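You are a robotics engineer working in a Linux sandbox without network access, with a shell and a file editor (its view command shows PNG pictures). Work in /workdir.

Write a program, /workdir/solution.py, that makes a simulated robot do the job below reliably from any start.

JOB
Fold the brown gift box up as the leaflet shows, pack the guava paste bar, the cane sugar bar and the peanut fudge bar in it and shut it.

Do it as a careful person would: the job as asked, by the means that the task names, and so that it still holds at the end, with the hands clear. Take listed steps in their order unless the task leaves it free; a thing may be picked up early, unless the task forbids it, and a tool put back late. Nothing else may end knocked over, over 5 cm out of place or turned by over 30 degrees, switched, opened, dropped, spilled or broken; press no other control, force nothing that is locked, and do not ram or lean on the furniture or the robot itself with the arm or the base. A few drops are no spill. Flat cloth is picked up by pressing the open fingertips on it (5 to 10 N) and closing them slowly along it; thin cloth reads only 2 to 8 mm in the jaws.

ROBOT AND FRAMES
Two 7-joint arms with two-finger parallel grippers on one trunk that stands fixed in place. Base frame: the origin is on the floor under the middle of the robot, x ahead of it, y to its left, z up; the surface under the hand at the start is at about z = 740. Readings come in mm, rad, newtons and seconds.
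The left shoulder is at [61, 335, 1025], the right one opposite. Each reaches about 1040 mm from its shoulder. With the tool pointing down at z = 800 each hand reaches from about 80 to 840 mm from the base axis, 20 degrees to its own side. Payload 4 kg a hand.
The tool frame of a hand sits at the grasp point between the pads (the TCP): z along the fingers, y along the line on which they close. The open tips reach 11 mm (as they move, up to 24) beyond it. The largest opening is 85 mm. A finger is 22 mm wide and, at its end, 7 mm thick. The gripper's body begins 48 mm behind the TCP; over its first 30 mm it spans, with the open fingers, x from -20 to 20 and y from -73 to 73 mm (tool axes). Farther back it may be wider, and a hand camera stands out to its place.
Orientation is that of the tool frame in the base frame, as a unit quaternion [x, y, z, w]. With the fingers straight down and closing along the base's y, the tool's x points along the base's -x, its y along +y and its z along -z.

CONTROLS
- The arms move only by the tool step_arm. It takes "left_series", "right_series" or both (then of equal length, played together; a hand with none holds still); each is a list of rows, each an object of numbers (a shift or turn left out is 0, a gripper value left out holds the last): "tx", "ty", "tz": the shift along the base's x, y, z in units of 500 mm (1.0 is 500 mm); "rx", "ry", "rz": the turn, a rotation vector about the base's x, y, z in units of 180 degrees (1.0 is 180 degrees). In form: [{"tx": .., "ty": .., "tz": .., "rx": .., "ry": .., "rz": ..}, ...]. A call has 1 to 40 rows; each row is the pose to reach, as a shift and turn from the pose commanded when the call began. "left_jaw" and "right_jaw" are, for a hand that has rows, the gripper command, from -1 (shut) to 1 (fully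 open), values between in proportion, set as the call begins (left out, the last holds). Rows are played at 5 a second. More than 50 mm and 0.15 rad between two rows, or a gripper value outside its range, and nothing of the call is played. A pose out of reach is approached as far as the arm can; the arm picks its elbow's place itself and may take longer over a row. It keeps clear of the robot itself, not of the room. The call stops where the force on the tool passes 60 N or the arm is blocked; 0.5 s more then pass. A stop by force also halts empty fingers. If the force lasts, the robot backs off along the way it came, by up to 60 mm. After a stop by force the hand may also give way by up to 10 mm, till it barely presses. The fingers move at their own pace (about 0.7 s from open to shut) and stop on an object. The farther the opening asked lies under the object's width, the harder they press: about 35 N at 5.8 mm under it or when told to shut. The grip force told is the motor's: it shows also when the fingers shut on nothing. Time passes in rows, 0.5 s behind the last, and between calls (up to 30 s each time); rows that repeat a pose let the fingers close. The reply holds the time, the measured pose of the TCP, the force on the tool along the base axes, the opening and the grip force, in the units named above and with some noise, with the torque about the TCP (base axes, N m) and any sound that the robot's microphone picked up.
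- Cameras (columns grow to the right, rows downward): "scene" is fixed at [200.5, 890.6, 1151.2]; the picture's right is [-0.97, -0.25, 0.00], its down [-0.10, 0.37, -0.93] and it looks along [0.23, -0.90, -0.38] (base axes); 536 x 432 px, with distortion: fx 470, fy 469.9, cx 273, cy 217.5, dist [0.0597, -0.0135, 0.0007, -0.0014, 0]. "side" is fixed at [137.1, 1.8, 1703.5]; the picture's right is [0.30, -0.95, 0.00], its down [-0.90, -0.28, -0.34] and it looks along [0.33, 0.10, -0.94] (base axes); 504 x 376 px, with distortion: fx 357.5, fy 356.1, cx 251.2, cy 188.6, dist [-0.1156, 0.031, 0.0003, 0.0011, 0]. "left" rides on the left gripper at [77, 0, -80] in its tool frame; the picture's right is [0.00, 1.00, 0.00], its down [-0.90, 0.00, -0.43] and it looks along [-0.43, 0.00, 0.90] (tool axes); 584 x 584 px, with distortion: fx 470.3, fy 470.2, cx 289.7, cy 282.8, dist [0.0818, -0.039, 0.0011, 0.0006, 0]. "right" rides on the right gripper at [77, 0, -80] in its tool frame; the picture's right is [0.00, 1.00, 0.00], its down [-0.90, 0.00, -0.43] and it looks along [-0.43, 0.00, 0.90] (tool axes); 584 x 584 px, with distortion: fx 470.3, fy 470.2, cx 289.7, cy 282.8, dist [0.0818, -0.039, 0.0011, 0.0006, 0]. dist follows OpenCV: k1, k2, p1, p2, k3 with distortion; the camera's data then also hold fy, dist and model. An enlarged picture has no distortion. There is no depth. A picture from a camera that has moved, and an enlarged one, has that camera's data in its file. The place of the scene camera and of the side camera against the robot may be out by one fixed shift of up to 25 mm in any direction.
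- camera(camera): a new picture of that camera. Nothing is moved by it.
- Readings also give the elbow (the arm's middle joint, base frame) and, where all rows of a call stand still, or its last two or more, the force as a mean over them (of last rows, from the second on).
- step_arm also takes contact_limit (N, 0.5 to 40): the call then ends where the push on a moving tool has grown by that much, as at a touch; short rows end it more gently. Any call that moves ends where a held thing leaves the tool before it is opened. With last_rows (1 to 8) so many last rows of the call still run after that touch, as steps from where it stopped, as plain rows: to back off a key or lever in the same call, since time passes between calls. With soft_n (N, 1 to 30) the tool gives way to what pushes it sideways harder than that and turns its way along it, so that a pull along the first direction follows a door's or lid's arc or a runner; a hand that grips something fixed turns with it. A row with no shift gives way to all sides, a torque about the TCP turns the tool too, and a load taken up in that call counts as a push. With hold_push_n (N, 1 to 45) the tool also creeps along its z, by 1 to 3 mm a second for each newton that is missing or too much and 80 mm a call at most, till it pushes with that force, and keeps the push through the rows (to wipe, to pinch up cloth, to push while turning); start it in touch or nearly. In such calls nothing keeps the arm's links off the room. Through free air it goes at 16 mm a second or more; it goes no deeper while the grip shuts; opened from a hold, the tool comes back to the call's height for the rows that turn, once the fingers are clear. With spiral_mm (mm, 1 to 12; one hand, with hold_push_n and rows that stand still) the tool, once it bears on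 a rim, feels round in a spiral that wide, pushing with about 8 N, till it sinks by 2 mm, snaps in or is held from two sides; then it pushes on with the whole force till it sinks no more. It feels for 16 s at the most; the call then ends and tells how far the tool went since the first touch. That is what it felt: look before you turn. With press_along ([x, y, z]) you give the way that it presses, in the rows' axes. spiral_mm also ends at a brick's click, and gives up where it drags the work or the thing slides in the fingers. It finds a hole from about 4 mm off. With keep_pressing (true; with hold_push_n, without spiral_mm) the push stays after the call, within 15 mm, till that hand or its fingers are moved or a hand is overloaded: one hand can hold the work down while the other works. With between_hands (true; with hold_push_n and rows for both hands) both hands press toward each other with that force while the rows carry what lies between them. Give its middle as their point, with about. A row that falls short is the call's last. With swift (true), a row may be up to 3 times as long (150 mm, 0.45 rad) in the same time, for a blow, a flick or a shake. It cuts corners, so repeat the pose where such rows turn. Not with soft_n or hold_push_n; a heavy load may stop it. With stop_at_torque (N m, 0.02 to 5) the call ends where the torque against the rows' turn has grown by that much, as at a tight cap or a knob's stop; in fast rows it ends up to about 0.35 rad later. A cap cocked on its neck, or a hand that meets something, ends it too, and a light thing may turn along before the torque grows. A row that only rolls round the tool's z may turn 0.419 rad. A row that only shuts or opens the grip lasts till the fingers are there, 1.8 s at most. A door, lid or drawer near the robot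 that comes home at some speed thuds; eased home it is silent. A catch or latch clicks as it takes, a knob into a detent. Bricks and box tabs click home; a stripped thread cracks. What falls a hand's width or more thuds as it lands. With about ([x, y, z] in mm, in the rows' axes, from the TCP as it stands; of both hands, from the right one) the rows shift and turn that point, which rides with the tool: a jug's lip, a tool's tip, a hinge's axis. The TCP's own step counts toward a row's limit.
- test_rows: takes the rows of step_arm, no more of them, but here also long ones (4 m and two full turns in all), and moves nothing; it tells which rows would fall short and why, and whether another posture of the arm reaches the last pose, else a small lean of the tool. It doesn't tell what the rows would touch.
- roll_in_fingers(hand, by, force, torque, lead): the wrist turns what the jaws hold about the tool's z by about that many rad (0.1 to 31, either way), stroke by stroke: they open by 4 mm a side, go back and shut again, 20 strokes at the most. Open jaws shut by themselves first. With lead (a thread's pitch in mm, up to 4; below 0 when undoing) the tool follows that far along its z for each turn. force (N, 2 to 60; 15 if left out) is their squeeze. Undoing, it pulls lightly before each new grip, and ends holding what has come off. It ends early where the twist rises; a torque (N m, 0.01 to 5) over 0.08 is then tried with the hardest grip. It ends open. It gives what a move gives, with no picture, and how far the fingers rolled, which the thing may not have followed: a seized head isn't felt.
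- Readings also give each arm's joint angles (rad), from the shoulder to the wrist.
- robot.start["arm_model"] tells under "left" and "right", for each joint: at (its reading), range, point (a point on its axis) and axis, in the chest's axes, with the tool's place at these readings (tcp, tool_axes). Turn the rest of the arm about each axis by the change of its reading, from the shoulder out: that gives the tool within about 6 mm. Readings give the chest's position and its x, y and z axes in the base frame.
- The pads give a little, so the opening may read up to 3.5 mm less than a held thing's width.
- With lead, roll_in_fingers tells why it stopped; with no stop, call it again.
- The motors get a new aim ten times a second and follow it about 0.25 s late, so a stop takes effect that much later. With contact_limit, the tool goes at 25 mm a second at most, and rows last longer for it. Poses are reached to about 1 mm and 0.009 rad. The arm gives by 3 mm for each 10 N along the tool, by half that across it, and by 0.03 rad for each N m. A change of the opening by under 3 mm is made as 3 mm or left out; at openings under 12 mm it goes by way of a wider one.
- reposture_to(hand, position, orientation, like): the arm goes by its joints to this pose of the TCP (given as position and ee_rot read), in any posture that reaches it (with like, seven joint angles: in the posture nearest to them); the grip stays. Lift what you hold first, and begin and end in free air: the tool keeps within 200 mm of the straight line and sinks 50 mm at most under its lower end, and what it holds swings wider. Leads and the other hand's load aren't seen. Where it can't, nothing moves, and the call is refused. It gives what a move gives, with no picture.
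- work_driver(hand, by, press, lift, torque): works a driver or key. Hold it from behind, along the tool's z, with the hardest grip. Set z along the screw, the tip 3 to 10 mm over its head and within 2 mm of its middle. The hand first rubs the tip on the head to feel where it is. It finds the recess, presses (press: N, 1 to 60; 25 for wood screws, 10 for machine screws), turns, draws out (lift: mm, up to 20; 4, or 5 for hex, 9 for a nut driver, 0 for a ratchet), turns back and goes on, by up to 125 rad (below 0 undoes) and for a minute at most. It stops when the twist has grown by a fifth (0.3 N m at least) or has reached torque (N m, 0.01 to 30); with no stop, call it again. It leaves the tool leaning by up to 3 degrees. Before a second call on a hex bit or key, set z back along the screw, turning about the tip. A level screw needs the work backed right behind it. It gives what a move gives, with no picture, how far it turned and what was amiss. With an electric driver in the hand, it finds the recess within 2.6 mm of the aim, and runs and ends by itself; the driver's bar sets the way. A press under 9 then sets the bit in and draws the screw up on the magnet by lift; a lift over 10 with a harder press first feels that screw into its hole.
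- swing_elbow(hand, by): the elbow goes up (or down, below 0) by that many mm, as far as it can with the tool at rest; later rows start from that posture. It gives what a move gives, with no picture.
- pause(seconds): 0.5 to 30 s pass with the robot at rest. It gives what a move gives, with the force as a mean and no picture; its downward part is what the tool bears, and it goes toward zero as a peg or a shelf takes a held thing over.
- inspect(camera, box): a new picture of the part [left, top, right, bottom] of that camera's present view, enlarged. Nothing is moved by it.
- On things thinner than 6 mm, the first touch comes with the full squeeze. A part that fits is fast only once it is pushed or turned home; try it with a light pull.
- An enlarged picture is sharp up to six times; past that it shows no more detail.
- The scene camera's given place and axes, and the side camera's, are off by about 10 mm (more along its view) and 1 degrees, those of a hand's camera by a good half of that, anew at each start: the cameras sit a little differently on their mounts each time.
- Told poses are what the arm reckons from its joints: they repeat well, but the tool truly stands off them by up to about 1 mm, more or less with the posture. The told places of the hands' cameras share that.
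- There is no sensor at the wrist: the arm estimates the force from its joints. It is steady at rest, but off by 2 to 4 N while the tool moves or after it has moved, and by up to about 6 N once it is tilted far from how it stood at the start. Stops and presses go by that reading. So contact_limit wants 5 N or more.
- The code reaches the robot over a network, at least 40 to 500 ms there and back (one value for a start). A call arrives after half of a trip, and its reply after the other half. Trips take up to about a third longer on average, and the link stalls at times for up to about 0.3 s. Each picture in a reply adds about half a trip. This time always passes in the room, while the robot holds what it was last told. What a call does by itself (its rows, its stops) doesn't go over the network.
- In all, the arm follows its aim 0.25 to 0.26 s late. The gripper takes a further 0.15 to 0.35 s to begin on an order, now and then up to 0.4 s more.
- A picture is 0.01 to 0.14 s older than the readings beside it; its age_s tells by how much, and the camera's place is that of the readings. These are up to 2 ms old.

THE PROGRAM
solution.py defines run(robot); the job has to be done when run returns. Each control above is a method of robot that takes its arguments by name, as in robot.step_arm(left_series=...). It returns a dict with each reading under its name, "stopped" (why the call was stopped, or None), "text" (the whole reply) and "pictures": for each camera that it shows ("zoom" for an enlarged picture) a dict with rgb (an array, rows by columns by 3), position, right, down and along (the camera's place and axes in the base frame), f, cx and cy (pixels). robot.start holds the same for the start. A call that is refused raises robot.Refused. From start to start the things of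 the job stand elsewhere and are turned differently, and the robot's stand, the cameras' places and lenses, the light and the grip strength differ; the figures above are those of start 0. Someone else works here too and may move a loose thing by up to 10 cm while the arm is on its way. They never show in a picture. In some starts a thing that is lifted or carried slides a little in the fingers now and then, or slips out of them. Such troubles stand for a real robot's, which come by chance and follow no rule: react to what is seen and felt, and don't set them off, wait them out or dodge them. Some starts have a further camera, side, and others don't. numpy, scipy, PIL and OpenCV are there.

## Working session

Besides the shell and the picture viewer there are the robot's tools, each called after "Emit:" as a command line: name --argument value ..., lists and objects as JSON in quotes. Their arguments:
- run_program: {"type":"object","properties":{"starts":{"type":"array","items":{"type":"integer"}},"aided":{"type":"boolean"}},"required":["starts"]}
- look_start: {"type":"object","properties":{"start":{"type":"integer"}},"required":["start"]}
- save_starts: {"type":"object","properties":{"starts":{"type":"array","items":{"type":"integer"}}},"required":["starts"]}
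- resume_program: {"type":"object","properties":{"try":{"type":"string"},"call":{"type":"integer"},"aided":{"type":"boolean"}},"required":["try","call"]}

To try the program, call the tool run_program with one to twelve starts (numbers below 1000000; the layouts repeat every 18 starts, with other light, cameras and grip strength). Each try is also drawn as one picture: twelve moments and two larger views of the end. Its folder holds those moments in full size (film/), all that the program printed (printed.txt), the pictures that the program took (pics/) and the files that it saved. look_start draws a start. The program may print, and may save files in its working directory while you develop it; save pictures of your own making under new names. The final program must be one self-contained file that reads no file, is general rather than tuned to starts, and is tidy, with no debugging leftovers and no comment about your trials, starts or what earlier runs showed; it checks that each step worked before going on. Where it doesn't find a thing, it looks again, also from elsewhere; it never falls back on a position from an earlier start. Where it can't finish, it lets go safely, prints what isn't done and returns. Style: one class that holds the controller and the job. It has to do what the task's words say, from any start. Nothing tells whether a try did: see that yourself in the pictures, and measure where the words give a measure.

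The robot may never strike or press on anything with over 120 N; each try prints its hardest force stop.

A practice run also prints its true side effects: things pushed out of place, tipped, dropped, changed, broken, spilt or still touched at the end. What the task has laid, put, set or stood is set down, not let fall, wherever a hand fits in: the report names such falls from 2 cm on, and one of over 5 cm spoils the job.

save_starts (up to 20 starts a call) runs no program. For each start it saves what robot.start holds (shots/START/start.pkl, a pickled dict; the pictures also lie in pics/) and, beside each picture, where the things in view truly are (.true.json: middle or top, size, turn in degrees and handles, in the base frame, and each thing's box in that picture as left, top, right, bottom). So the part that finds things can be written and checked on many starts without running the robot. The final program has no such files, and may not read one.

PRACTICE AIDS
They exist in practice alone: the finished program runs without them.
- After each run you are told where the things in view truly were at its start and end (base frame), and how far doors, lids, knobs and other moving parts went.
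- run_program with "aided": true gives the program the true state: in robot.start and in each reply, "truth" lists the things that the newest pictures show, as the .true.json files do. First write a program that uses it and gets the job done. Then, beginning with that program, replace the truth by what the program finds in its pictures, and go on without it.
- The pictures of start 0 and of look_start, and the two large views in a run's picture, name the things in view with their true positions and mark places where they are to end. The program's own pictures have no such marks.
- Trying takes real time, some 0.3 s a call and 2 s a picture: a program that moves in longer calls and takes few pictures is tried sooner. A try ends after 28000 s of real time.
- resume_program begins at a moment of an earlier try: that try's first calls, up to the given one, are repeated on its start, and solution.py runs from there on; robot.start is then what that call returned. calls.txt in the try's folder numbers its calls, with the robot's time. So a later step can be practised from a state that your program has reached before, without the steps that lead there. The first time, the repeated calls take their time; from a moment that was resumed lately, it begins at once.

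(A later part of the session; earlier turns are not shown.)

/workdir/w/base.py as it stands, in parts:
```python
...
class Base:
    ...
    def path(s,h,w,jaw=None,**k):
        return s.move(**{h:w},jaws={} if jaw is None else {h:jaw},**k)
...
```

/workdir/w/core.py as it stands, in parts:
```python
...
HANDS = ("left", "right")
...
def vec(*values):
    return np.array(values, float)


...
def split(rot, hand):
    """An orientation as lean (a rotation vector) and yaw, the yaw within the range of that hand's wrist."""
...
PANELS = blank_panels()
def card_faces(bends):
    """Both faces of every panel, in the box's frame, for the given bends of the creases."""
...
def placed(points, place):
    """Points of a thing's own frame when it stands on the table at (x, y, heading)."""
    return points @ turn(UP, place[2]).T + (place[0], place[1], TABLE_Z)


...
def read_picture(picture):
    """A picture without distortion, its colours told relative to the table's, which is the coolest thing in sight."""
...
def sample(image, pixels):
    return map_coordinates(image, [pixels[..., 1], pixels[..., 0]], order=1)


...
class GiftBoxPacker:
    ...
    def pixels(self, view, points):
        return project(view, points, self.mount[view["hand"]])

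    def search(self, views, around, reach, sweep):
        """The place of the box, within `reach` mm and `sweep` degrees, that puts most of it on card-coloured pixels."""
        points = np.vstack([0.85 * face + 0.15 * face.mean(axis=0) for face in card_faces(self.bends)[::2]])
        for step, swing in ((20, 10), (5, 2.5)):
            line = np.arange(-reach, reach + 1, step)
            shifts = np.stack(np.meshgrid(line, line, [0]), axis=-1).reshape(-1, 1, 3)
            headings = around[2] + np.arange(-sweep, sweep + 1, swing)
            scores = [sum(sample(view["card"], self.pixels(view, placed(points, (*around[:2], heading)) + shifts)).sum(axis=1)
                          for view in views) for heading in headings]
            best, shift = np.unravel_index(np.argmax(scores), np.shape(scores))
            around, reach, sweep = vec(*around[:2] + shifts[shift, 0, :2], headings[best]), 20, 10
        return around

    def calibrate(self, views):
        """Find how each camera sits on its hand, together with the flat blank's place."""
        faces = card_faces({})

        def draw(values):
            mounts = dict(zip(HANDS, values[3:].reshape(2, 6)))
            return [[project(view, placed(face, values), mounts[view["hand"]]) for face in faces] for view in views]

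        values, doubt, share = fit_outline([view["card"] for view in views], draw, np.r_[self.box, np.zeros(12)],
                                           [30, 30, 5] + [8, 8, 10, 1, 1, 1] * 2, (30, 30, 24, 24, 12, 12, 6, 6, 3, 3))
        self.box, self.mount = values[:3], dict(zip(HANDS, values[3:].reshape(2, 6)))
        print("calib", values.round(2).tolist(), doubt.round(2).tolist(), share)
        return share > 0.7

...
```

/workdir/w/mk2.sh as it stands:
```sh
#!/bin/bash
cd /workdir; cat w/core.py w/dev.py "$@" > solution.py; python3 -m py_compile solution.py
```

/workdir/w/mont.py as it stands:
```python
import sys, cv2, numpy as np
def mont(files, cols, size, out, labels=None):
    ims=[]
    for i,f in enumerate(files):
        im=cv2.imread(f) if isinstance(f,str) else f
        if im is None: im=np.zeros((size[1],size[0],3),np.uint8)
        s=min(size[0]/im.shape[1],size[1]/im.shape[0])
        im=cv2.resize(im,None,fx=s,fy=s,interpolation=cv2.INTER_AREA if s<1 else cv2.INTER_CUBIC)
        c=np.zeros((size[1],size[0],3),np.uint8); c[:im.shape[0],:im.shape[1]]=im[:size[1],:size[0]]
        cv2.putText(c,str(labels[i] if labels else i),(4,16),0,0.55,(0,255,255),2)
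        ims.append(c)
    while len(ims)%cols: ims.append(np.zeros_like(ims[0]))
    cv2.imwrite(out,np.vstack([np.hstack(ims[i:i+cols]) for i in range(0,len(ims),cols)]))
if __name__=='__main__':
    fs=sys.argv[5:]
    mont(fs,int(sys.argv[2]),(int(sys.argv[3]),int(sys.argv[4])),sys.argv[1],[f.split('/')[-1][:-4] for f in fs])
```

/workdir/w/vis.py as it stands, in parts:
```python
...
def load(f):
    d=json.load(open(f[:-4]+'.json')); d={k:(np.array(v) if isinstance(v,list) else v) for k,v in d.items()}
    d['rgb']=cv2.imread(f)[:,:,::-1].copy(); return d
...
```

Emit:
run_program --starts '[900,901,902,903,904,905,906,907,908]' --aided true

```text
start 900: the program ran to its end; ended at 76 s after 29 calls; force stops 0; side effects: none; picture: runs/044_start900/film.png
truly, at the start (base frame, mm): brown gift box middle [356.0, 31.0, 741.0], turned -54.0 degrees; guava paste bar middle [346.0, 398.0, 748.0], turned -49.0 degrees; brown gift box inside top [359.0, 33.0, 742.0], turned -54.0 degrees; cane sugar bar middle [454.0, 420.0, 748.0], turned 59.0 degrees; peanut fudge bar middle [509.0, -203.0, 748.0], turned 141.0 degrees; brown gift box right inner wall middle [467.0, -125.0, 741.0], turned to 0.0 degrees (shut 90.0, open 0.0); brown gift box right wall top middle [448.0, -97.0, 741.0], turned to 0.0 degrees (shut 90.0, open 0.0); brown gift box left lid wing middle [437.0, 220.0, 741.0], turned to 0.0 degrees (shut 90.0, open 0.0); brown gift box right back ear middle [492.0, -11.0, 741.0], turned to 0.0 degrees (shut 90.0, open 0.0); brown gift box right outer wall middle [428.0, -69.0, 741.0], turned to -0.0 degrees (shut 90.0, open 0.0); brown gift box tuck flap middle [567.0, 181.0, 741.0], turned to -0.0 degrees (shut 90.0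, open 0.0); brown gift box right lid wing middle [561.0, 46.0, 741.0], turned to 0.0 degrees (shut 90.0, open 0.0); brown gift box right front ear middle [352.0, -112.0, 741.0], turned to -0.0 degrees (shut 90.0, open 0.0); brown gift box lid middle [498.0, 132.0, 741.0], turned to -0.0 degrees (shut 90.0, open 0.0); brown gift box left back ear middle [361.0, 173.0, 741.0], turned to 0.0 degrees (shut 90.0, open 0.0); brown gift box back wall middle [428.0, 82.0, 741.0], turned to -0.0 degrees (shut 90.0, open 0.0)
truly, at the end (base frame, mm): brown gift box middle [356.0, 31.0, 741.0], turned -54.0 degrees; guava paste bar middle [346.0, 398.0, 748.0], turned -49.0 degrees; brown gift box inside top [359.0, 33.0, 742.0], turned -54.0 degrees; cane sugar bar middle [454.0, 420.0, 748.0], turned 59.0 degrees; peanut fudge bar middle [509.0, -203.0, 748.0], turned 141.0 degrees; brown gift box left lid wing middle [437.0, 220.0, 741.0], turned to 0.0 degrees (shut 90.0, open 0.0); brown gift box left back ear middle [361.0, 173.0, 741.0], turned to 0.0 degrees (shut 90.0, open 0.0); brown gift box tuck flap middle [567.0, 181.0, 741.0], turned to -0.0 degrees (shut 90.0, open 0.0); brown gift box lid middle [498.0, 132.0, 741.0], turned to -0.0 degrees (shut 90.0, open 0.0); brown gift box right inner wall middle [467.0, -125.0, 741.0], turned to 0.0 degrees (shut 90.0, open 0.0); brown gift box left inner wall middle [245.0, 186.0, 741.0], turned to 0.0 degrees (shut 90.0, open 0.0); brown gift box left wall top middle [265.0, 159.0, 741.0], turned to -0.0 degrees (shut 90.0, open 0.0)
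truly, parts that move: brown gift box right inner wall turns from 90 (shut) to 0 (open) degrees: 0 at the start, 0 to 0 on the way, 0 at the end; brown gift box right wall top turns from 90 (shut) to 0 (open) degrees: 0 at the start, 0 to 0 on the way, 0 at the end; brown gift box left lid wing turns from 90 (shut) to 0 (open) degrees: 0 at the start, 0 to 0 on the way, 0 at the end; brown gift box right back ear turns from 90 (shut) to 0 (open) degrees: 0 at the start, 0 to 0 on the way, 0 at the end; brown gift box right outer wall turns from 90 (shut) to 0 (open) degrees: -0 at the start, -0 to -0 on the way, -0 at the end; brown gift box tuck flap turns from 90 (shut) to 0 (open) degrees: -0 at the start, -0 to -0 on the way, -0 at the end; brown gift box right lid wing turns from 90 (shut) to 0 (open) degrees: 0 at the start, 0 to 0 on the way, 0 at the end; brown gift box right front ear turns from 90 (shut) to 0 (open) degrees: -0 at the start, -0 to -0 on the way, -0 at the end
coarse [420.  15.  75.]
calib [411.26, 39.79, 74.32, -2.8, -3.91, 3.42, -0.02, 0.35, -0.27, 0.99, 2.32, 1.32, -0.31, -0.42, 0.14] [0.18, 0.23, 0.1, 1.4, 1.49, 0.71, 0.19, 0.17, 0.11, 1.1, 0.68, 0.53, 0.09, 0.15, 0.1] 0.13137591084440634
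true [356.0, 31.0, 741.0] -54.0 t 76.5

start 901: the program ran to its end; ended at 87 s after 28 calls; force stops 0; side effects: none; picture: runs/044_start901/film.png
truly, at the start (base frame, mm): brown gift box middle [408.0, 7.0, 741.0], turned -119.0 degrees; guava paste bar middle [279.0, 274.0, 748.0], turned 77.0 degrees; brown gift box inside top [412.0, 5.0, 742.0], turned -119.0 degrees; cane sugar bar middle [508.0, 294.0, 748.0], turned -1.0 degrees; peanut fudge bar middle [556.0, -179.0, 750.0], turned -168.0 degrees; brown gift box right back ear middle [430.0, -134.0, 741.0], turned to 0.0 degrees (shut 90.0, open 0.0); brown gift box left inner wall middle [500.0, 174.0, 741.0], turned to -0.0 degrees (shut 90.0, open 0.0); brown gift box right lid wing middle [511.0, -171.0, 741.0], turned to -0.0 degrees (shut 90.0, open 0.0); brown gift box right outer wall middle [349.0, -101.0, 741.0], turned to 0.0 degrees (shut 90.0, open 0.0); brown gift box back wall middle [486.0, -36.0, 741.0], turned to -0.0 degrees (shut 90.0, open 0.0); brown gift box right wall top middle [333.0, -131.0, 741.0], turned to -0.0 degrees (shut 90.0, open 0.0); brown gift box left wall top middle [484.0, 145.0, 741.0], turned to -0.0 degrees (shut 90.0, open 0.0); brown gift box right inner wall middle [317.0, -161.0, 741.0], turned to -0.0 degrees (shut 90.0, open 0.0); brown gift box left front ear middle [387.0, 147.0, 741.0], turned to -0.0 degrees (shut 90.0, open 0.0); brown gift box lid middle [562.0, -77.0, 741.0], turned to -0.0 degrees (shut 90.0, open 0.0); brown gift box left outer wall middle [467.0, 115.0, 741.0], turned to -0.0 degrees (shut 90.0, open 0.0)
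truly, at the end (base frame, mm): brown gift box middle [408.0, 7.0, 741.0], turned -119.0 degrees; guava paste bar middle [279.0, 274.0, 748.0], turned 77.0 degrees; brown gift box inside top [412.0, 5.0, 742.0], turned -119.0 degrees; cane sugar bar middle [508.0, 294.0, 748.0], turned -1.0 degrees; peanut fudge bar middle [556.0, -179.0, 750.0], turned -168.0 degrees; brown gift box left inner wall middle [500.0, 174.0, 741.0], turned to -0.0 degrees (shut 90.0, open 0.0); brown gift box right lid wing middle [511.0, -171.0, 741.0], turned to -0.0 degrees (shut 90.0, open 0.0); brown gift box left front ear middle [387.0, 147.0, 741.0], turned to -0.0 degrees (shut 90.0, open 0.0); brown gift box left wall top middle [484.0, 145.0, 741.0], turned to -0.0 degrees (shut 90.0, open 0.0); brown gift box right inner wall middle [317.0, -161.0, 741.0], turned to -0.0 degrees (shut 90.0, open 0.0); brown gift box right back ear middle [430.0, -134.0, 741.0], turned to 0.0 degrees (shut 90.0, open 0.0); brown gift box right wall top middle [333.0, -131.0, 741.0], turned to -0.0 degrees (shut 90.0, open 0.0); brown gift box left outer wall middle [467.0, 115.0, 741.0], turned to -0.0 degrees (shut 90.0, open 0.0)
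truly, parts that move: brown gift box right back ear turns from 90 (shut) to 0 (open) degrees: 0 at the start, 0 to 0 on the way, 0 at the end; brown gift box left inner wall turns from 90 (shut) to 0 (open) degrees: -0 at the start, -0 to -0 on the way, -0 at the end; brown gift box right lid wing turns from 90 (shut) to 0 (open) degrees: -0 at the start, -0 to -0 on the way, -0 at the end; brown gift box right outer wall turns from 90 (shut) to 0 (open) degrees: 0 at the start, 0 to 0 on the way, 0 at the end; brown gift box back wall turns from 90 (shut) to 0 (open) degrees: -0 at the start, -0 to -0 on the way, -0 at the end; brown gift box right wall top turns from 90 (shut) to 0 (open) degrees: -0 at the start, -0 to -0 on the way, -0 at the end; brown gift box left wall top turns from 90 (shut) to 0 (open) degrees: -0 at the start, -0 to -0 on the way, -0 at the end; brown gift box right inner wall turns from 90 (shut) to 0 (open) degrees: -0 at the start, -0 to -0 on the way, -0 at the end
coarse [ 495.   25. -240.]
calib [505.28, 19.66, -240.36, -0.52, 2.53, 8.49, -0.29, 0.12, 0.81, -6.76, -5.99, 5.5, -1.13, 1.04, 0.23] [0.34, 0.44, 0.19, 1.71, 1.02, 0.74, 0.13, 0.21, 0.17, 1.87, 1.43, 0.58, 0.17, 0.24, 0.19] 0.05609447490510333
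true [408.0, 7.0, 741.0] -119.0 t 86.5

start 902: the program ran to its end; ended at 83 s after 29 calls; force stops 0; side effects: none; picture: runs/044_start902/film.png
truly, at the start (base frame, mm): brown gift box middle [367.0, 73.0, 741.0], turned -81.0 degrees; guava paste bar middle [433.0, 510.0, 748.0], turned 56.0 degrees; brown gift box inside top [371.0, 74.0, 742.0], turned -81.0 degrees; cane sugar bar middle [513.0, 307.0, 748.0], turned 104.0 degrees; peanut fudge bar middle [605.0, -214.0, 748.0], turned -73.0 degrees; brown gift box right outer wall middle [387.0, -48.0, 741.0], turned to -0.0 degrees (shut 90.0, open 0.0); brown gift box right wall top middle [392.0, -82.0, 741.0], turned to 0.0 degrees (shut 90.0, open 0.0); brown gift box right front ear middle [300.0, -53.0, 741.0], turned to -0.0 degrees (shut 90.0, open 0.0); brown gift box right back ear middle [470.0, -24.0, 741.0], turned to 0.0 degrees (shut 90.0, open 0.0); brown gift box right inner wall middle [398.0, -115.0, 741.0], turned to 0.0 degrees (shut 90.0, open 0.0); brown gift box front wall middle [280.0, 59.0, 741.0], turned to 0.0 degrees (shut 90.0, open 0.0); brown gift box back wall middle [454.0, 88.0, 741.0], turned to -0.0 degrees (shut 90.0, open 0.0); brown gift box right lid wing middle [558.0, -3.0, 741.0], turned to 0.0 degrees (shut 90.0, open 0.0); brown gift box lid middle [539.0, 102.0, 741.0], turned to -0.0 degrees (shut 90.0, open 0.0); brown gift box left outer wall middle [347.0, 194.0, 741.0], turned to -0.0 degrees (shut 90.0, open 0.0); brown gift box left front ear middle [263.0, 171.0, 741.0], turned to -0.0 degrees (shut 90.0, open 0.0)
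truly, at the end (base frame, mm): brown gift box middle [367.0, 73.0, 741.0], turned -81.0 degrees; guava paste bar middle [433.0, 510.0, 748.0], turned 56.0 degrees; brown gift box inside top [371.0, 74.0, 742.0], turned -81.0 degrees; cane sugar bar middle [513.0, 307.0, 748.0], turned 104.0 degrees; peanut fudge bar middle [605.0, -214.0, 748.0], turned -73.0 degrees; brown gift box left inner wall middle [335.0, 262.0, 741.0], turned to 0.0 degrees (shut 90.0, open 0.0); brown gift box left wall top middle [341.0, 228.0, 741.0], turned to 0.0 degrees (shut 90.0, open 0.0); brown gift box left back ear middle [433.0, 199.0, 741.0], turned to 0.0 degrees (shut 90.0, open 0.0); brown gift box left lid wing middle [523.0, 207.0, 741.0], turned to 0.0 degrees (shut 90.0, open 0.0); brown gift box left outer wall middle [347.0, 194.0, 741.0], turned to -0.0 degrees (shut 90.0, open 0.0); brown gift box left front ear middle [263.0, 171.0, 741.0], turned to -0.0 degrees (shut 90.0, open 0.0); brown gift box right inner wall middle [398.0, -115.0, 741.0], turned to 0.0 degrees (shut 90.0, open 0.0)
truly, parts that move: brown gift box right outer wall turns from 90 (shut) to 0 (open) degrees: -0 at the start, -0 to -0 on the way, -0 at the end; brown gift box right wall top turns from 90 (shut) to 0 (open) degrees: 0 at the start, 0 to 0 on the way, 0 at the end; brown gift box right front ear turns from 90 (shut) to 0 (open) degrees: -0 at the start, -0 to -0 on the way, -0 at the end; brown gift box right back ear turns from 90 (shut) to 0 (open) degrees: 0 at the start, 0 to 0 on the way, 0 at the end; brown gift box right inner wall turns from 90 (shut) to 0 (open) degrees: 0 at the start, 0 to 0 on the way, 0 at the end; brown gift box front wall turns from 90 (shut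) to 0 (open) degrees: 0 at the start, 0 to 0 on the way, 0 at the end; brown gift box back wall turns from 90 (shut) to 0 (open) degrees: -0 at the start, -0 to -0 on the way, -0 at the end; brown gift box right lid wing turns from 90 (shut) to 0 (open) degrees: 0 at the start, 0 to 0 on the way, 0 at the end
coarse [445.  60.  55.]
calib [421.87, 58.87, 47.92, -4.12, 7.52, -18.48, 0.39, 0.46, 0.61, 0.88, -11.57, -2.04, -0.36, -0.11, 0.36] [0.18, 0.17, 0.11, 0.93, 1.02, 0.54, 0.13, 0.12, 0.12, 1.01, 0.56, 0.55, 0.08, 0.14, 0.12] 0.16131848941279198
true [367.0, 73.0, 741.0] -81.0 t 83.1

start 903: the program ran to its end; ended at 79 s after 30 calls; force stops 0; side effects: none; picture: runs/044_start903/film.png
truly, at the start (base frame, mm): brown gift box middle [433.0, 9.0, 741.0], turned -140.0 degrees; guava paste bar middle [383.0, 243.0, 748.0], turned -67.0 degrees; brown gift box inside top [436.0, 6.0, 742.0], turned -140.0 degrees; cane sugar bar middle [535.0, 375.0, 748.0], turned 8.0 degrees; peanut fudge bar middle [601.0, -332.0, 748.0], turned -149.0 degrees; brown gift box left front ear middle [464.0, 148.0, 741.0], turned to -0.0 degrees (shut 90.0, open 0.0); brown gift box left inner wall middle [579.0, 133.0, 741.0], turned to 0.0 degrees (shut 90.0, open 0.0); brown gift box lid middle [547.0, -124.0, 741.0], turned to -0.0 degrees (shut 90.0, open 0.0); brown gift box left wall top middle [553.0, 111.0, 741.0], turned to 0.0 degrees (shut 90.0, open 0.0); brown gift box left outer wall middle [527.0, 89.0, 741.0], turned to -0.0 degrees (shut 90.0, open 0.0); brown gift box back wall middle [490.0, -58.0, 741.0], turned to -0.0 degrees (shut 90.0, open 0.0); brown gift box right lid wing middle [466.0, -194.0, 741.0], turned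 to 0.0 degrees (shut 90.0, open 0.0); brown gift box tuck flap middle [601.0, -188.0, 741.0], turned to -0.0 degrees (shut 90.0, open 0.0); brown gift box left lid wing middle [628.0, -56.0, 741.0], turned to 0.0 degrees (shut 90.0, open 0.0); brown gift box right back ear middle [403.0, -130.0, 741.0], turned to 0.0 degrees (shut 90.0, open 0.0); brown gift box left back ear middle [576.0, 16.0, 741.0], turned to 0.0 degrees (shut 90.0, open 0.0)
truly, at the end (base frame, mm): brown gift box middle [433.0, 9.0, 741.0], turned -140.0 degrees; guava paste bar middle [383.0, 243.0, 748.0], turned -67.0 degrees; brown gift box inside top [436.0, 6.0, 742.0], turned -140.0 degrees; cane sugar bar middle [535.0, 375.0, 748.0], turned 8.0 degrees; peanut fudge bar middle [601.0, -332.0, 748.0], turned -149.0 degrees; brown gift box right lid wing middle [466.0, -194.0, 741.0], turned to 0.0 degrees (shut 90.0, open 0.0); brown gift box left front ear middle [464.0, 148.0, 741.0], turned to -0.0 degrees (shut 90.0, open 0.0); brown gift box tuck flap middle [601.0, -188.0, 741.0], turned to -0.0 degrees (shut 90.0, open 0.0); brown gift box right back ear middle [403.0, -130.0, 741.0], turned to 0.0 degrees (shut 90.0, open 0.0)
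truly, parts that move: brown gift box left front ear turns from 90 (shut) to 0 (open) degrees: -0 at the start, -0 to -0 on the way, -0 at the end; brown gift box left inner wall turns from 90 (shut) to 0 (open) degrees: 0 at the start, 0 to 0 on the way, 0 at the end; brown gift box lid turns from 90 (shut) to 0 (open) degrees: -0 at the start, -0 to -0 on the way, -0 at the end; brown gift box left wall top turns from 90 (shut) to 0 (open) degrees: 0 at the start, 0 to 0 on the way, 0 at the end; brown gift box left outer wall turns from 90 (shut) to 0 (open) degrees: -0 at the start, -0 to -0 on the way, -0 at the end; brown gift box back wall turns from 90 (shut) to 0 (open) degrees: -0 at the start, -0 to -0 on the way, -0 at the end; brown gift box right lid wing turns from 90 (shut) to 0 (open) degrees: 0 at the start, 0 to 0 on the way, 0 at the end; brown gift box tuck flap turns from 90 (shut) to 0 (open) degrees: -0 at the start, -0 to -0 on the way, -0 at the end
coarse [ 435.    5. -140.]
calib [432.72, 8.51, -139.66, 0.23, -3.22, 12.4, -0.16, -0.69, -0.03, 2.21, 2.83, 7.12, 0.14, -0.34, -0.3] [0.06, 0.06, 0.03, 0.34, 0.24, 0.13, 0.03, 0.05, 0.03, 0.35, 0.26, 0.16, 0.03, 0.05, 0.03] 0.8438195427877807
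true [433.0, 9.0, 741.0] -140.0 t 79.4

start 904: the program ran to its end; ended at 75 s after 29 calls; force stops 0; side effects: none; picture: runs/044_start904/film.png
truly, at the start (base frame, mm): brown gift box middle [469.0, 84.0, 741.0], turned -84.0 degrees; guava paste bar middle [533.0, 437.0, 748.0], turned -59.0 degrees; brown gift box inside top [473.0, 84.0, 742.0], turned -84.0 degrees; cane sugar bar middle [674.0, 326.0, 748.0], turned -114.0 degrees; peanut fudge bar middle [521.0, -186.0, 748.0], turned 47.0 degrees; brown gift box right front ear middle [396.0, -38.0, 741.0], turned to -0.0 degrees (shut 90.0, open 0.0); brown gift box left inner wall middle [447.0, 274.0, 741.0], turned to 0.0 degrees (shut 90.0, open 0.0); brown gift box front wall middle [382.0, 74.0, 741.0], turned to 0.0 degrees (shut 90.0, open 0.0); brown gift box right outer wall middle [483.0, -38.0, 741.0], turned to -0.0 degrees (shut 90.0, open 0.0); brown gift box right wall top middle [486.0, -72.0, 741.0], turned to 0.0 degrees (shut 90.0, open 0.0); brown gift box left wall top middle [451.0, 240.0, 741.0], turned to 0.0 degrees (shut 90.0, open 0.0); brown gift box right inner wall middle [490.0, -106.0, 741.0], turned to 0.0 degrees (shut 90.0, open 0.0); brown gift box left outer wall middle [455.0, 206.0, 741.0], turned to -0.0 degrees (shut 90.0, open 0.0); brown gift box left back ear middle [542.0, 206.0, 741.0], turned to 0.0 degrees (shut 90.0, open 0.0); brown gift box right back ear middle [567.0, -19.0, 741.0], turned to 0.0 degrees (shut 90.0, open 0.0); brown gift box left front ear middle [370.0, 187.0, 741.0], turned to -0.0 degrees (shut 90.0, open 0.0)
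truly, at the end (base frame, mm): brown gift box middle [469.0, 84.0, 741.0], turned -84.0 degrees; guava paste bar middle [533.0, 437.0, 748.0], turned -59.0 degrees; brown gift box inside top [473.0, 84.0, 742.0], turned -84.0 degrees; cane sugar bar middle [674.0, 326.0, 748.0], turned -114.0 degrees; peanut fudge bar middle [521.0, -186.0, 748.0], turned 47.0 degrees; brown gift box left inner wall middle [447.0, 274.0, 741.0], turned to 0.0 degrees (shut 90.0, open 0.0); brown gift box left wall top middle [451.0, 240.0, 741.0], turned to 0.0 degrees (shut 90.0, open 0.0); brown gift box left outer wall middle [455.0, 206.0, 741.0], turned to -0.0 degrees (shut 90.0, open 0.0); brown gift box left front ear middle [370.0, 187.0, 741.0], turned to -0.0 degrees (shut 90.0, open 0.0); brown gift box left back ear middle [542.0, 206.0, 741.0], turned to 0.0 degrees (shut 90.0, open 0.0); brown gift box left lid wing middle [631.0, 210.0, 741.0], turned to 0.0 degrees (shut 90.0, open 0.0)
truly, parts that move: brown gift box right front ear turns from 90 (shut) to 0 (open) degrees: -0 at the start, -0 to -0 on the way, -0 at the end; brown gift box left inner wall turns from 90 (shut) to 0 (open) degrees: 0 at the start, 0 to 0 on the way, 0 at the end; brown gift box front wall turns from 90 (shut) to 0 (open) degrees: 0 at the start, 0 to 0 on the way, 0 at the end; brown gift box right outer wall turns from 90 (shut) to 0 (open) degrees: -0 at the start, -0 to -0 on the way, -0 at the end; brown gift box right wall top turns from 90 (shut) to 0 (open) degrees: 0 at the start, 0 to 0 on the way, 0 at the end; brown gift box left wall top turns from 90 (shut) to 0 (open) degrees: 0 at the start, 0 to 0 on the way, 0 at the end; brown gift box right inner wall turns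 from 90 (shut) to 0 (open) degrees: 0 at the start, 0 to 0 on the way, 0 at the end; brown gift box left outer wall turns from 90 (shut) to 0 (open) degrees: -0 at the start, -0 to -0 on the way, -0 at the end
coarse [545.   80.    2.5]
calib [549.81, 79.74, 4.35, -2.06, -5.19, 2.43, -0.19, -0.15, -0.89, 5.48, -11.93, -4.08, -0.98, -1.14, -0.55] [0.36, 0.39, 0.17, 1.14, 0.83, 0.65, 0.1, 0.15, 0.15, 1.72, 1.28, 1.13, 0.15, 0.23, 0.13] 0.07753129804524489
true [469.0, 84.0, 741.0] -84.0 t 75.2

start 905: the program ran to its end; ended at 80 s after 28 calls; force stops 0; side effects: none; picture: runs/044_start905/film.png
truly, at the start (base frame, mm): brown gift box middle [488.0, 0.0, 741.0], turned -43.0 degrees; guava paste bar middle [419.0, 267.0, 748.0], turned 111.0 degrees; brown gift box inside top [491.0, 3.0, 742.0], turned -43.0 degrees; cane sugar bar middle [542.0, 323.0, 748.0], turned 22.0 degrees; peanut fudge bar middle [517.0, -332.0, 748.0], turned -168.0 degrees; brown gift box front wall middle [428.0, -64.0, 741.0], turned to 0.0 degrees (shut 90.0, open 0.0); brown gift box right front ear middle [511.0, -140.0, 741.0], turned to -0.0 degrees (shut 90.0, open 0.0); brown gift box right outer wall middle [577.0, -84.0, 741.0], turned to -0.0 degrees (shut 90.0, open 0.0); brown gift box right wall top middle [602.0, -108.0, 741.0], turned to 0.0 degrees (shut 90.0, open 0.0); brown gift box left front ear middle [346.0, 15.0, 741.0], turned to -0.0 degrees (shut 90.0, open 0.0); brown gift box left lid wing middle [531.0, 201.0, 741.0], turned to 0.0 degrees (shut 90.0, open 0.0); brown gift box right inner wall middle [627.0, -131.0, 741.0], turned to 0.0 degrees (shut 90.0, open 0.0); brown gift box left outer wall middle [398.0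, 85.0, 741.0], turned to -0.0 degrees (shut 90.0, open 0.0); brown gift box back wall middle [548.0, 64.0, 741.0], turned to -0.0 degrees (shut 90.0, open 0.0); brown gift box left back ear middle [465.0, 141.0, 741.0], turned to 0.0 degrees (shut 90.0, open 0.0); brown gift box right back ear middle [629.0, -15.0, 741.0], turned to 0.0 degrees (shut 90.0, open 0.0)
truly, at the end (base frame, mm): brown gift box middle [488.0, 0.0, 741.0], turned -43.0 degrees; guava paste bar middle [419.0, 267.0, 748.0], turned 111.0 degrees; brown gift box inside top [491.0, 3.0, 742.0], turned -43.0 degrees; cane sugar bar middle [542.0, 323.0, 748.0], turned 22.0 degrees; peanut fudge bar middle [517.0, -332.0, 748.0], turned -168.0 degrees; brown gift box left lid wing middle [531.0, 201.0, 741.0], turned to 0.0 degrees (shut 90.0, open 0.0); brown gift box left back ear middle [465.0, 141.0, 741.0], turned to 0.0 degrees (shut 90.0, open 0.0); brown gift box right front ear middle [511.0, -140.0, 741.0], turned to -0.0 degrees (shut 90.0, open 0.0); brown gift box left inner wall middle [349.0, 131.0, 741.0], turned to 0.0 degrees (shut 90.0, open 0.0); brown gift box left wall top middle [373.0, 108.0, 741.0], turned to 0.0 degrees (shut 90.0, open 0.0)
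truly, parts that move: brown gift box front wall turns from 90 (shut) to 0 (open) degrees: 0 at the start, 0 to 0 on the way, 0 at the end; brown gift box right front ear turns from 90 (shut) to 0 (open) degrees: -0 at the start, -0 to -0 on the way, -0 at the end; brown gift box right outer wall turns from 90 (shut) to 0 (open) degrees: -0 at the start, -0 to -0 on the way, -0 at the end; brown gift box right wall top turns from 90 (shut) to 0 (open) degrees: 0 at the start, 0 to 0 on the way, 0 at the end; brown gift box left front ear turns from 90 (shut) to 0 (open) degrees: -0 at the start, -0 to -0 on the way, -0 at the end; brown gift box left lid wing turns from 90 (shut) to 0 (open) degrees: 0 at the start, 0 to 0 on the way, 0 at the end; brown gift box right inner wall turns from 90 (shut) to 0 (open) degrees: 0 at the start, 0 to 0 on the way, 0 at the end; brown gift box left outer wall turns from 90 (shut) to 0 (open) degrees: -0 at the start, -0 to -0 on the way, -0 at the end
coarse [560.   5. -90.]
calib [559.53, 2.25, -88.84, 1.89, -1.76, 13.76, -0.19, -0.15, 0.36, 8.97, -0.46, -1.05, 0.19, -0.64, -0.77] [0.24, 0.37, 0.11, 1.83, 1.24, 1.04, 0.15, 0.22, 0.14, 1.49, 1.22, 0.73, 0.14, 0.19, 0.16] 0.061648144265045085
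true [488.0, 0.0, 741.0] -43.0 t 79.5

start 906: the program ran to its end; ended at 82 s after 28 calls; force stops 0; side effects: none; picture: runs/044_start906/film.png
truly, at the start (base frame, mm): brown gift box middle [399.0, -31.0, 741.0], turned -52.0 degrees; guava paste bar middle [387.0, 266.0, 748.0], turned 117.0 degrees; brown gift box inside top [402.0, -29.0, 742.0], turned -52.0 degrees; cane sugar bar middle [589.0, 334.0, 748.0], turned -52.0 degrees; peanut fudge bar middle [433.0, -323.0, 748.0], turned 74.0 degrees; brown gift box left lid wing middle [474.0, 160.0, 741.0], turned to 0.0 degrees (shut 90.0, open 0.0); brown gift box left back ear middle [399.0, 111.0, 741.0], turned to 0.0 degrees (shut 90.0, open 0.0); brown gift box tuck flap middle [604.0, 126.0, 741.0], turned to -0.0 degrees (shut 90.0, open 0.0); brown gift box right outer wall middle [474.0, -129.0, 741.0], turned to -0.0 degrees (shut 90.0, open 0.0); brown gift box lid middle [538.0, 75.0, 741.0], turned to -0.0 degrees (shut 90.0, open 0.0); brown gift box right wall top middle [495.0, -156.0, 741.0], turned to 0.0 degrees (shut 90.0, open 0.0); brown gift box right front ear middle [400.0, -174.0, 741.0], turned to -0.0 degrees (shut 90.0, open 0.0); brown gift box right inner wall middle [516.0, -183.0, 741.0], turned to 0.0 degrees (shut 90.0, open 0.0); brown gift box right back ear middle [537.0, -68.0, 741.0], turned to 0.0 degrees (shut 90.0, open 0.0); brown gift box front wall middle [330.0, -85.0, 741.0], turned to 0.0 degrees (shut 90.0, open 0.0); brown gift box back wall middle [469.0, 22.0, 741.0], turned to -0.0 degrees (shut 90.0, open 0.0)
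truly, at the end (base frame, mm): brown gift box middle [399.0, -31.0, 741.0], turned -52.0 degrees; guava paste bar middle [387.0, 266.0, 748.0], turned 117.0 degrees; brown gift box inside top [402.0, -29.0, 742.0], turned -52.0 degrees; cane sugar bar middle [589.0, 334.0, 748.0], turned -52.0 degrees; peanut fudge bar middle [433.0, -323.0, 748.0], turned 74.0 degrees; brown gift box right front ear middle [400.0, -174.0, 741.0], turned to -0.0 degrees (shut 90.0, open 0.0); brown gift box right inner wall middle [516.0, -183.0, 741.0], turned to 0.0 degrees (shut 90.0, open 0.0); brown gift box left lid wing middle [474.0, 160.0, 741.0], turned to 0.0 degrees (shut 90.0, open 0.0); brown gift box right wall top middle [495.0, -156.0, 741.0], turned to 0.0 degrees (shut 90.0, open 0.0); brown gift box right outer wall middle [474.0, -129.0, 741.0], turned to -0.0 degrees (shut 90.0, open 0.0); brown gift box left back ear middle [399.0, 111.0, 741.0], turned to 0.0 degrees (shut 90.0, open 0.0)
truly, parts that move: brown gift box left lid wing turns from 90 (shut) to 0 (open) degrees: 0 at the start, 0 to 0 on the way, 0 at the end; brown gift box left back ear turns from 90 (shut) to 0 (open) degrees: 0 at the start, 0 to 0 on the way, 0 at the end; brown gift box tuck flap turns from 90 (shut) to 0 (open) degrees: -0 at the start, -0 to -0 on the way, -0 at the end; brown gift box right outer wall turns from 90 (shut) to 0 (open) degrees: -0 at the start, -0 to -0 on the way, -0 at the end; brown gift box lid turns from 90 (shut) to 0 (open) degrees: -0 at the start, -0 to -0 on the way, -0 at the end; brown gift box right wall top turns from 90 (shut) to 0 (open) degrees: 0 at the start, 0 to 0 on the way, 0 at the end; brown gift box right front ear turns from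 90 (shut) to 0 (open) degrees: -0 at the start, -0 to -0 on the way, -0 at the end; brown gift box right inner wall turns from 90 (shut) to 0 (open) degrees: 0 at the start, 0 to 0 on the way, 0 at the end
coarse [445.  10.  30.]
calib [464.45, -6.1, 36.08, 1.78, -1.12, 4.28, -0.61, 0.6, 0.46, -12.86, -11.19, -5.93, -0.27, 0.6, -0.85] [0.75, 0.36, 0.2, 1.72, 1.59, 0.96, 0.17, 0.2, 0.16, 1.64, 1.19, 1.06, 0.11, 0.18, 0.12] 0.07939960844028715
true [399.0, -31.0, 741.0] -52.0 t 81.5

start 907: the program ran to its end; ended at 79 s after 29 calls; force stops 0; side effects: none; picture: runs/044_start907/film.png
truly, at the start (base frame, mm): brown gift box middle [435.0, 217.0, 741.0], turned -72.0 degrees; guava paste bar middle [451.0, 412.0, 750.0], turned -165.0 degrees; brown gift box inside top [439.0, 218.0, 742.0], turned -72.0 degrees; cane sugar bar middle [460.0, 501.0, 748.0], turned -3.0 degrees; peanut fudge bar middle [488.0, -188.0, 748.0], turned 1.0 degrees; brown gift box right front ear middle [387.0, 83.0, 741.0], turned to -0.0 degrees (shut 90.0, open 0.0); brown gift box right wall top middle [483.0, 67.0, 741.0], turned to -0.0 degrees (shut 90.0, open 0.0); brown gift box right inner wall middle [493.0, 35.0, 741.0], turned to -0.0 degrees (shut 90.0, open 0.0); brown gift box right outer wall middle [472.0, 100.0, 741.0], turned to -0.0 degrees (shut 90.0, open 0.0); brown gift box front wall middle [351.0, 190.0, 741.0], turned to -0.0 degrees (shut 90.0, open 0.0); brown gift box left lid wing middle [570.0, 372.0, 741.0], turned to 0.0 degrees (shut 90.0, open 0.0); brown gift box left back ear middle [483.0, 351.0, 741.0], turned to 0.0 degrees (shut 90.0, open 0.0); brown gift box left inner wall middle [377.0, 399.0, 741.0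], turned to 0.0 degrees (shut 90.0, open 0.0); brown gift box right back ear middle [551.0, 135.0, 741.0], turned to 0.0 degrees (shut 90.0, open 0.0); brown gift box left wall top middle [387.0, 367.0, 741.0], turned to 0.0 degrees (shut 90.0, open 0.0); brown gift box left outer wall middle [397.0, 334.0, 741.0], turned to -0.0 degrees (shut 90.0, open 0.0)
truly, at the end (base frame, mm): brown gift box middle [435.0, 217.0, 741.0], turned -72.0 degrees; guava paste bar middle [451.0, 412.0, 750.0], turned -165.0 degrees; brown gift box inside top [439.0, 218.0, 742.0], turned -72.0 degrees; cane sugar bar middle [460.0, 501.0, 748.0], turned -3.0 degrees; peanut fudge bar middle [488.0, -188.0, 748.0], turned 1.0 degrees; brown gift box left inner wall middle [377.0, 399.0, 741.0], turned to 0.0 degrees (shut 90.0, open 0.0); brown gift box left wall top middle [387.0, 367.0, 741.0], turned to 0.0 degrees (shut 90.0, open 0.0); brown gift box left back ear middle [483.0, 351.0, 741.0], turned to 0.0 degrees (shut 90.0, open 0.0); brown gift box left outer wall middle [397.0, 334.0, 741.0], turned to -0.0 degrees (shut 90.0, open 0.0); brown gift box left lid wing middle [570.0, 372.0, 741.0], turned to 0.0 degrees (shut 90.0, open 0.0); brown gift box left front ear middle [318.0, 299.0, 741.0], turned to -0.0 degrees (shut 90.0, open 0.0); brown gift box back wall middle [519.0, 244.0, 741.0], turned to 0.0 degrees (shut 90.0, open 0.0); brown gift box lid middle [601.0, 270.0, 741.0], turned to -0.0 degrees (shut 90.0, open 0.0); brown gift box front wall middle [351.0, 190.0, 741.0], turned to -0.0 degrees (shut 90.0, open 0.0); brown gift box tuck flap middle [681.0, 296.0, 741.0], turned to -0.0 degrees (shut 90.0, open 0.0); brown gift box right back ear middle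 [551.0, 135.0, 741.0], turned to 0.0 degrees (shut 90.0, open 0.0)
truly, parts that move: brown gift box right front ear turns from 90 (shut) to 0 (open) degrees: -0 at the start, -0 to -0 on the way, -0 at the end; brown gift box right wall top turns from 90 (shut) to 0 (open) degrees: -0 at the start, -0 to -0 on the way, -0 at the end; brown gift box right inner wall turns from 90 (shut) to 0 (open) degrees: -0 at the start, -0 to -0 on the way, -0 at the end; brown gift box right outer wall turns from 90 (shut) to 0 (open) degrees: -0 at the start, -0 to -0 on the way, -0 at the end; brown gift box front wall turns from 90 (shut) to 0 (open) degrees: -0 at the start, -0 to -0 on the way, -0 at the end; brown gift box left lid wing turns from 90 (shut) to 0 (open) degrees: 0 at the start, 0 to 0 on the way, 0 at the end; brown gift box left back ear turns from 90 (shut) to 0 (open) degrees: 0 at the start, 0 to 0 on the way, 0 at the end; brown gift box left inner wall turns from 90 (shut) to 0 (open) degrees: 0 at the start, 0 to 0 on the way, 0 at the end
coarse [435.  240.  -77.5]
calib [433.55, 216.66, -71.77, -2.71, -3.02, 1.96, -0.59, 0.97, -0.59, 0.82, 7.54, 0.1, 0.75, -0.14, -0.24] [0.06, 0.08, 0.04, 0.31, 0.32, 0.13, 0.04, 0.04, 0.05, 0.49, 0.39, 0.27, 0.05, 0.07, 0.04] 0.8158492279745686
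true [435.0, 217.0, 741.0] -72.0 t 78.5

start 908: the program ran to its end; ended at 87 s after 29 calls; force stops 0; side effects: none; picture: runs/044_start908/film.png
truly, at the start (base frame, mm): brown gift box middle [449.0, 46.0, 741.0], turned -91.0 degrees; guava paste bar middle [551.0, 311.0, 748.0], turned -66.0 degrees; brown gift box inside top [453.0, 46.0, 742.0], turned -91.0 degrees; cane sugar bar middle [671.0, 189.0, 750.0], turned 176.0 degrees; peanut fudge bar middle [488.0, -398.0, 748.0], turned 123.0 degrees; brown gift box left wall top middle [451.0, 203.0, 741.0], turned to 0.0 degrees (shut 90.0, open 0.0); brown gift box left inner wall middle [451.0, 237.0, 741.0], turned to 0.0 degrees (shut 90.0, open 0.0); brown gift box left back ear middle [537.0, 158.0, 741.0], turned to 0.0 degrees (shut 90.0, open 0.0); brown gift box left outer wall middle [450.0, 169.0, 741.0], turned to 0.0 degrees (shut 90.0, open 0.0); brown gift box left lid wing middle [626.0, 150.0, 741.0], turned to -0.0 degrees (shut 90.0, open 0.0); brown gift box left front ear middle [364.0, 160.0, 741.0], turned to -0.0 degrees (shut 90.0, open 0.0); brown gift box back wall middle [537.0, 45.0, 741.0], turned to -0.0 degrees (shut 90.0, open 0.0); brown gift box right inner wall middle [447.0, -145.0, 741.0], turned to -0.0 degrees (shut 90.0, open 0.0); brown gift box lid middle [624.0, 44.0, 741.0], turned to -0.0 degrees (shut 90.0, open 0.0); brown gift box front wall middle [361.0, 47.0, 741.0], turned to 0.0 degrees (shut 90.0, open 0.0); brown gift box right wall top middle [447.0, -112.0, 741.0], turned to -0.0 degrees (shut 90.0, open 0.0)
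truly, at the end (base frame, mm): brown gift box middle [449.0, 46.0, 741.0], turned -91.0 degrees; guava paste bar middle [551.0, 311.0, 748.0], turned -66.0 degrees; brown gift box inside top [453.0, 46.0, 742.0], turned -91.0 degrees; cane sugar bar middle [671.0, 189.0, 750.0], turned 176.0 degrees; peanut fudge bar middle [488.0, -398.0, 748.0], turned 123.0 degrees; brown gift box left inner wall middle [451.0, 237.0, 741.0], turned to 0.0 degrees (shut 90.0, open 0.0); brown gift box left wall top middle [451.0, 203.0, 741.0], turned to 0.0 degrees (shut 90.0, open 0.0); brown gift box left outer wall middle [450.0, 169.0, 741.0], turned to 0.0 degrees (shut 90.0, open 0.0); brown gift box left front ear middle [364.0, 160.0, 741.0], turned to -0.0 degrees (shut 90.0, open 0.0); brown gift box right inner wall middle [447.0, -145.0, 741.0], turned to -0.0 degrees (shut 90.0, open 0.0); brown gift box left back ear middle [537.0, 158.0, 741.0], turned to 0.0 degrees (shut 90.0, open 0.0); brown gift box right wall top middle [447.0, -112.0, 741.0], turned to -0.0 degrees (shut 90.0, open 0.0)
truly, parts that move: brown gift box left wall top turns from 90 (shut) to 0 (open) degrees: 0 at the start, 0 to 0 on the way, 0 at the end; brown gift box left inner wall turns from 90 (shut) to 0 (open) degrees: 0 at the start, 0 to 0 on the way, 0 at the end; brown gift box left back ear turns from 90 (shut) to 0 (open) degrees: 0 at the start, 0 to 0 on the way, 0 at the end; brown gift box left outer wall turns from 90 (shut) to 0 (open) degrees: 0 at the start, 0 to 0 on the way, 0 at the end; brown gift box left lid wing turns from 90 (shut) to 0 (open) degrees: -0 at the start, -0 to -0 on the way, -0 at the end; brown gift box left front ear turns from 90 (shut)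 to 0 (open) degrees: -0 at the start, -0 to -0 on the way, -0 at the end; brown gift box back wall turns from 90 (shut) to 0 (open) degrees: -0 at the start, -0 to -0 on the way, -0 at the end; brown gift box right inner wall turns from 90 (shut) to 0 (open) degrees: -0 at the start, -0 to -0 on the way, -0 at the end
coarse [ 495.    80.  -217.5]
calib [499.7, 67.39, -219.11, 0.13, 0.15, -0.68, -0.41, -0.36, -0.19, 0.88, 5.92, -13.4, 0.98, 0.06, 0.13] [0.19, 0.17, 0.09, 0.96, 0.62, 0.51, 0.08, 0.13, 0.1, 1.06, 0.82, 0.55, 0.1, 0.14, 0.11] 0.16647505173603128
true [449.0, 46.0, 741.0] -91.0 t 87.3
```

```bash
cd /workdir; python3 - <<'E'
s=open('w/core.py').read()
a=s.index("    def search(self"); b=s.index("    def calibrate(")
s=s[:a]+'''    def search(self, views, around, reach, sweep):
        """The place of the box, within `reach` mm and `sweep` degrees, that puts most of it on card-coloured pixels."""
        faces = [face for face in card_faces(self.bends)[::2] if np.linalg.norm(face[0] - face[1]) > 8]
        points = np.vstack([0.75 * face + 0.25 * face.mean(axis=0) for face in faces])

        def best_shift(start, reach, step):
            line = np.arange(-reach, reach + 1, step)
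            shifts = np.stack(np.meshgrid(line, line, [0]), axis=-1).reshape(-1, 1, 3)
            scores = sum(sample(view["card"], self.pixels(view, placed(points, start) + shifts)).sum(axis=1) for view in views)
            return scores.max(), tuple(start + shifts[scores.argmax(), 0])

        rough = [best_shift(around + (0, 0, swing), reach, 20)[1] for swing in range(-sweep, sweep + 1, 10)]
        return vec(*max(best_shift(vec(*start) + (0, 0, swing), 20, 5) for start in rough for swing in (-3, 0, 3))[1])

'''+s[b:]
open('w/core.py','w').write(s)
E
cat > w/off.py <<'E'
import sys,glob,json,pickle,time; sys.path.insert(0,'/workdir/w')
from core import *
from vis import load
from mont import mont
def truth(i):
    T={}
    for f in glob.glob(f'/workdir/shots/{i%18}/pics/*.true.json')+glob.glob(f'/workdir/shots/{900+i%18}/pics/*.true.json'):
        for t in json.load(open(f))['things']: T[t['name']]=t
    return T
def views(d):
    out=[]
    for f in sorted(glob.glob(d+'/pics/*.png')):
        h=f[:-4].split('_')[-1]
        if h in HANDS: p=load(f); out.append(dict(read_picture(p),hand=h,rgb=p['rgb'],file=f))
    return out
class Off(GiftBoxPacker):
    def __init__(s):
        s.mount={h:np.zeros(6) for h in HANDS}; s.box=vec(0,0,0); s.bends=dict.fromkeys(PANELS,0.0)
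    def overlay(s,v,faces=None,place=None,key=None):
        im=cv2.undistort(v['rgb'][:,:,::-1].copy(),v['lens'],vec(*load(v['file'])['dist'])) if key is None else cv2.cvtColor(((v[key]+1)*110).astype(np.uint8),cv2.COLOR_GRAY2BGR)
        for f in (faces or card_faces(s.bends)[1::2]): cv2.polylines(im,[np.round(s.pixels(v,placed(f,s.box if place is None else place))*16).astype(np.int32)],True,(0,0,255),1,cv2.LINE_AA,4)
        return im
E
cat > w/c3.py <<'E'
from off import *
for d in sorted(glob.glob('/workdir/runs/044*')):
    i=int(d.split('start')[-1]); V=views(d); s=Off(); b=truth(i)['brown gift box']; t0=time.time()
    s.box=s.search(V[:4],vec(520,0,-90),320,180); print(i,s.box,b['centre'],b['yaw'],'%.1f'%(time.time()-t0)); s.calibrate(V)
    pickle.dump((s.box,s.mount),open(d+'/cal.pkl','wb'))
mont([s.overlay(v) for v in V],5,(380,380),'/tmp/m.png')
E
cd w; python3 c3.py
```

```text
900 [355.  25. -53.] [356.0, 31.0, 741.0] -54.0 0.7
calib [355.91, 29.96, -54.33, -0.31, -0.52, 4.03, 0.4, 0.04, -0.37, -0.76, 3.21, -0.58, -0.16, -0.27, 0.21] [0.05, 0.07, 0.02, 0.38, 0.29, 0.17, 0.04, 0.05, 0.03, 0.36, 0.25, 0.15, 0.03, 0.05, 0.03] 0.8677814505152635
901 [ 405.   10. -120.] [408.0, 7.0, 741.0] -119.0 0.7
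calib [408.95, 6.95, -118.86, 3.99, 1.59, -3.23, -0.31, -0.22, -0.03, 1.58, 4.17, -2.76, 0.19, -0.1, -0.09] [0.05, 0.06, 0.03, 0.37, 0.31, 0.16, 0.04, 0.05, 0.03, 0.37, 0.27, 0.14, 0.03, 0.05, 0.03] 0.855083179297597
902 [370.  80. -80.] [367.0, 73.0, 741.0] -81.0 0.7
calib [367.57, 72.38, -80.61, -3.51, 4.29, -13.47, -0.02, 0.37, 0.6, 2.43, -11.55, -0.55, -0.31, -0.36, 0.08] [0.04, 0.06, 0.03, 0.35, 0.3, 0.14, 0.04, 0.04, 0.03, 0.28, 0.27, 0.13, 0.03, 0.04, 0.03] 0.8671279049139613
903 [ 435.    5. -140.] [433.0, 9.0, 741.0] -140.0 0.7
calib [432.74, 8.55, -139.66, 0.51, -3.29, 12.39, -0.16, -0.73, -0.03, 2.34, 2.86, 7.46, 0.13, -0.36, -0.29] [0.05, 0.05, 0.02, 0.32, 0.23, 0.13, 0.03, 0.04, 0.03, 0.34, 0.24, 0.15, 0.03, 0.04, 0.03] 0.84578611898017
904 [475.  80. -83.] [469.0, 84.0, 741.0] -84.0 0.7
calib [468.58, 83.31, -83.61, 1.02, -5.64, -5.84, -0.27, -0.62, -0.26, -2.26, -1.71, -4.98, -0.07, -0.15, 0.25] [0.04, 0.06, 0.02, 0.28, 0.27, 0.14, 0.03, 0.03, 0.03, 0.35, 0.29, 0.16, 0.04, 0.05, 0.03] 0.883379405666897
905 [490.  -5. -43.] [488.0, 0.0, 741.0] -43.0 0.7
calib [487.75, -0.23, -43.77, -1.88, 0.46, 8.29, -0.08, 0.19, 0.27, 2.63, -1.4, -13.13, -0.22, 0.16, 0.23] [0.06, 0.07, 0.03, 0.35, 0.3, 0.19, 0.04, 0.04, 0.03, 0.35, 0.29, 0.21, 0.03, 0.05, 0.03] 0.8157211716722284
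906 [390. -25. -53.] [399.0, -31.0, 741.0] -52.0 0.7
calib [399.16, -30.58, -52.26, 2.44, -0.88, 5.41, -0.59, 0.5, 0.44, -1.13, -0.95, 2.27, 0.18, -0.4, -0.52] [0.06, 0.06, 0.02, 0.32, 0.24, 0.15, 0.03, 0.04, 0.03, 0.33, 0.29, 0.16, 0.03, 0.04, 0.03] 0.8514619883040936
907 [430. 220. -73.] [435.0, 217.0, 741.0] -72.0 0.7
calib [433.2, 216.91, -72.13, -2.59, -3.09, 1.96, -0.58, 0.91, -0.25, -0.23, 4.87, -0.31, 0.57, 0.05, -0.05] [0.06, 0.07, 0.03, 0.3, 0.32, 0.12, 0.04, 0.04, 0.03, 0.42, 0.37, 0.24, 0.04, 0.06, 0.04] 0.813733228097869
908 [480.  30.  33.] [449.0, 46.0, 741.0] -91.0 1.0
calib [478.96, 21.37, 31.89, -8.96, -7.41, 8.38, -1.53, 0.63, -0.14, -0.38, 2.28, -3.69, 0.53, 0.18, 0.34] [0.23, 0.15, 0.09, 0.97, 1.01, 0.51, 0.13, 0.13, 0.11, 1.24, 0.72, 0.45, 0.09, 0.16, 0.11] 0.1478359908883827
```

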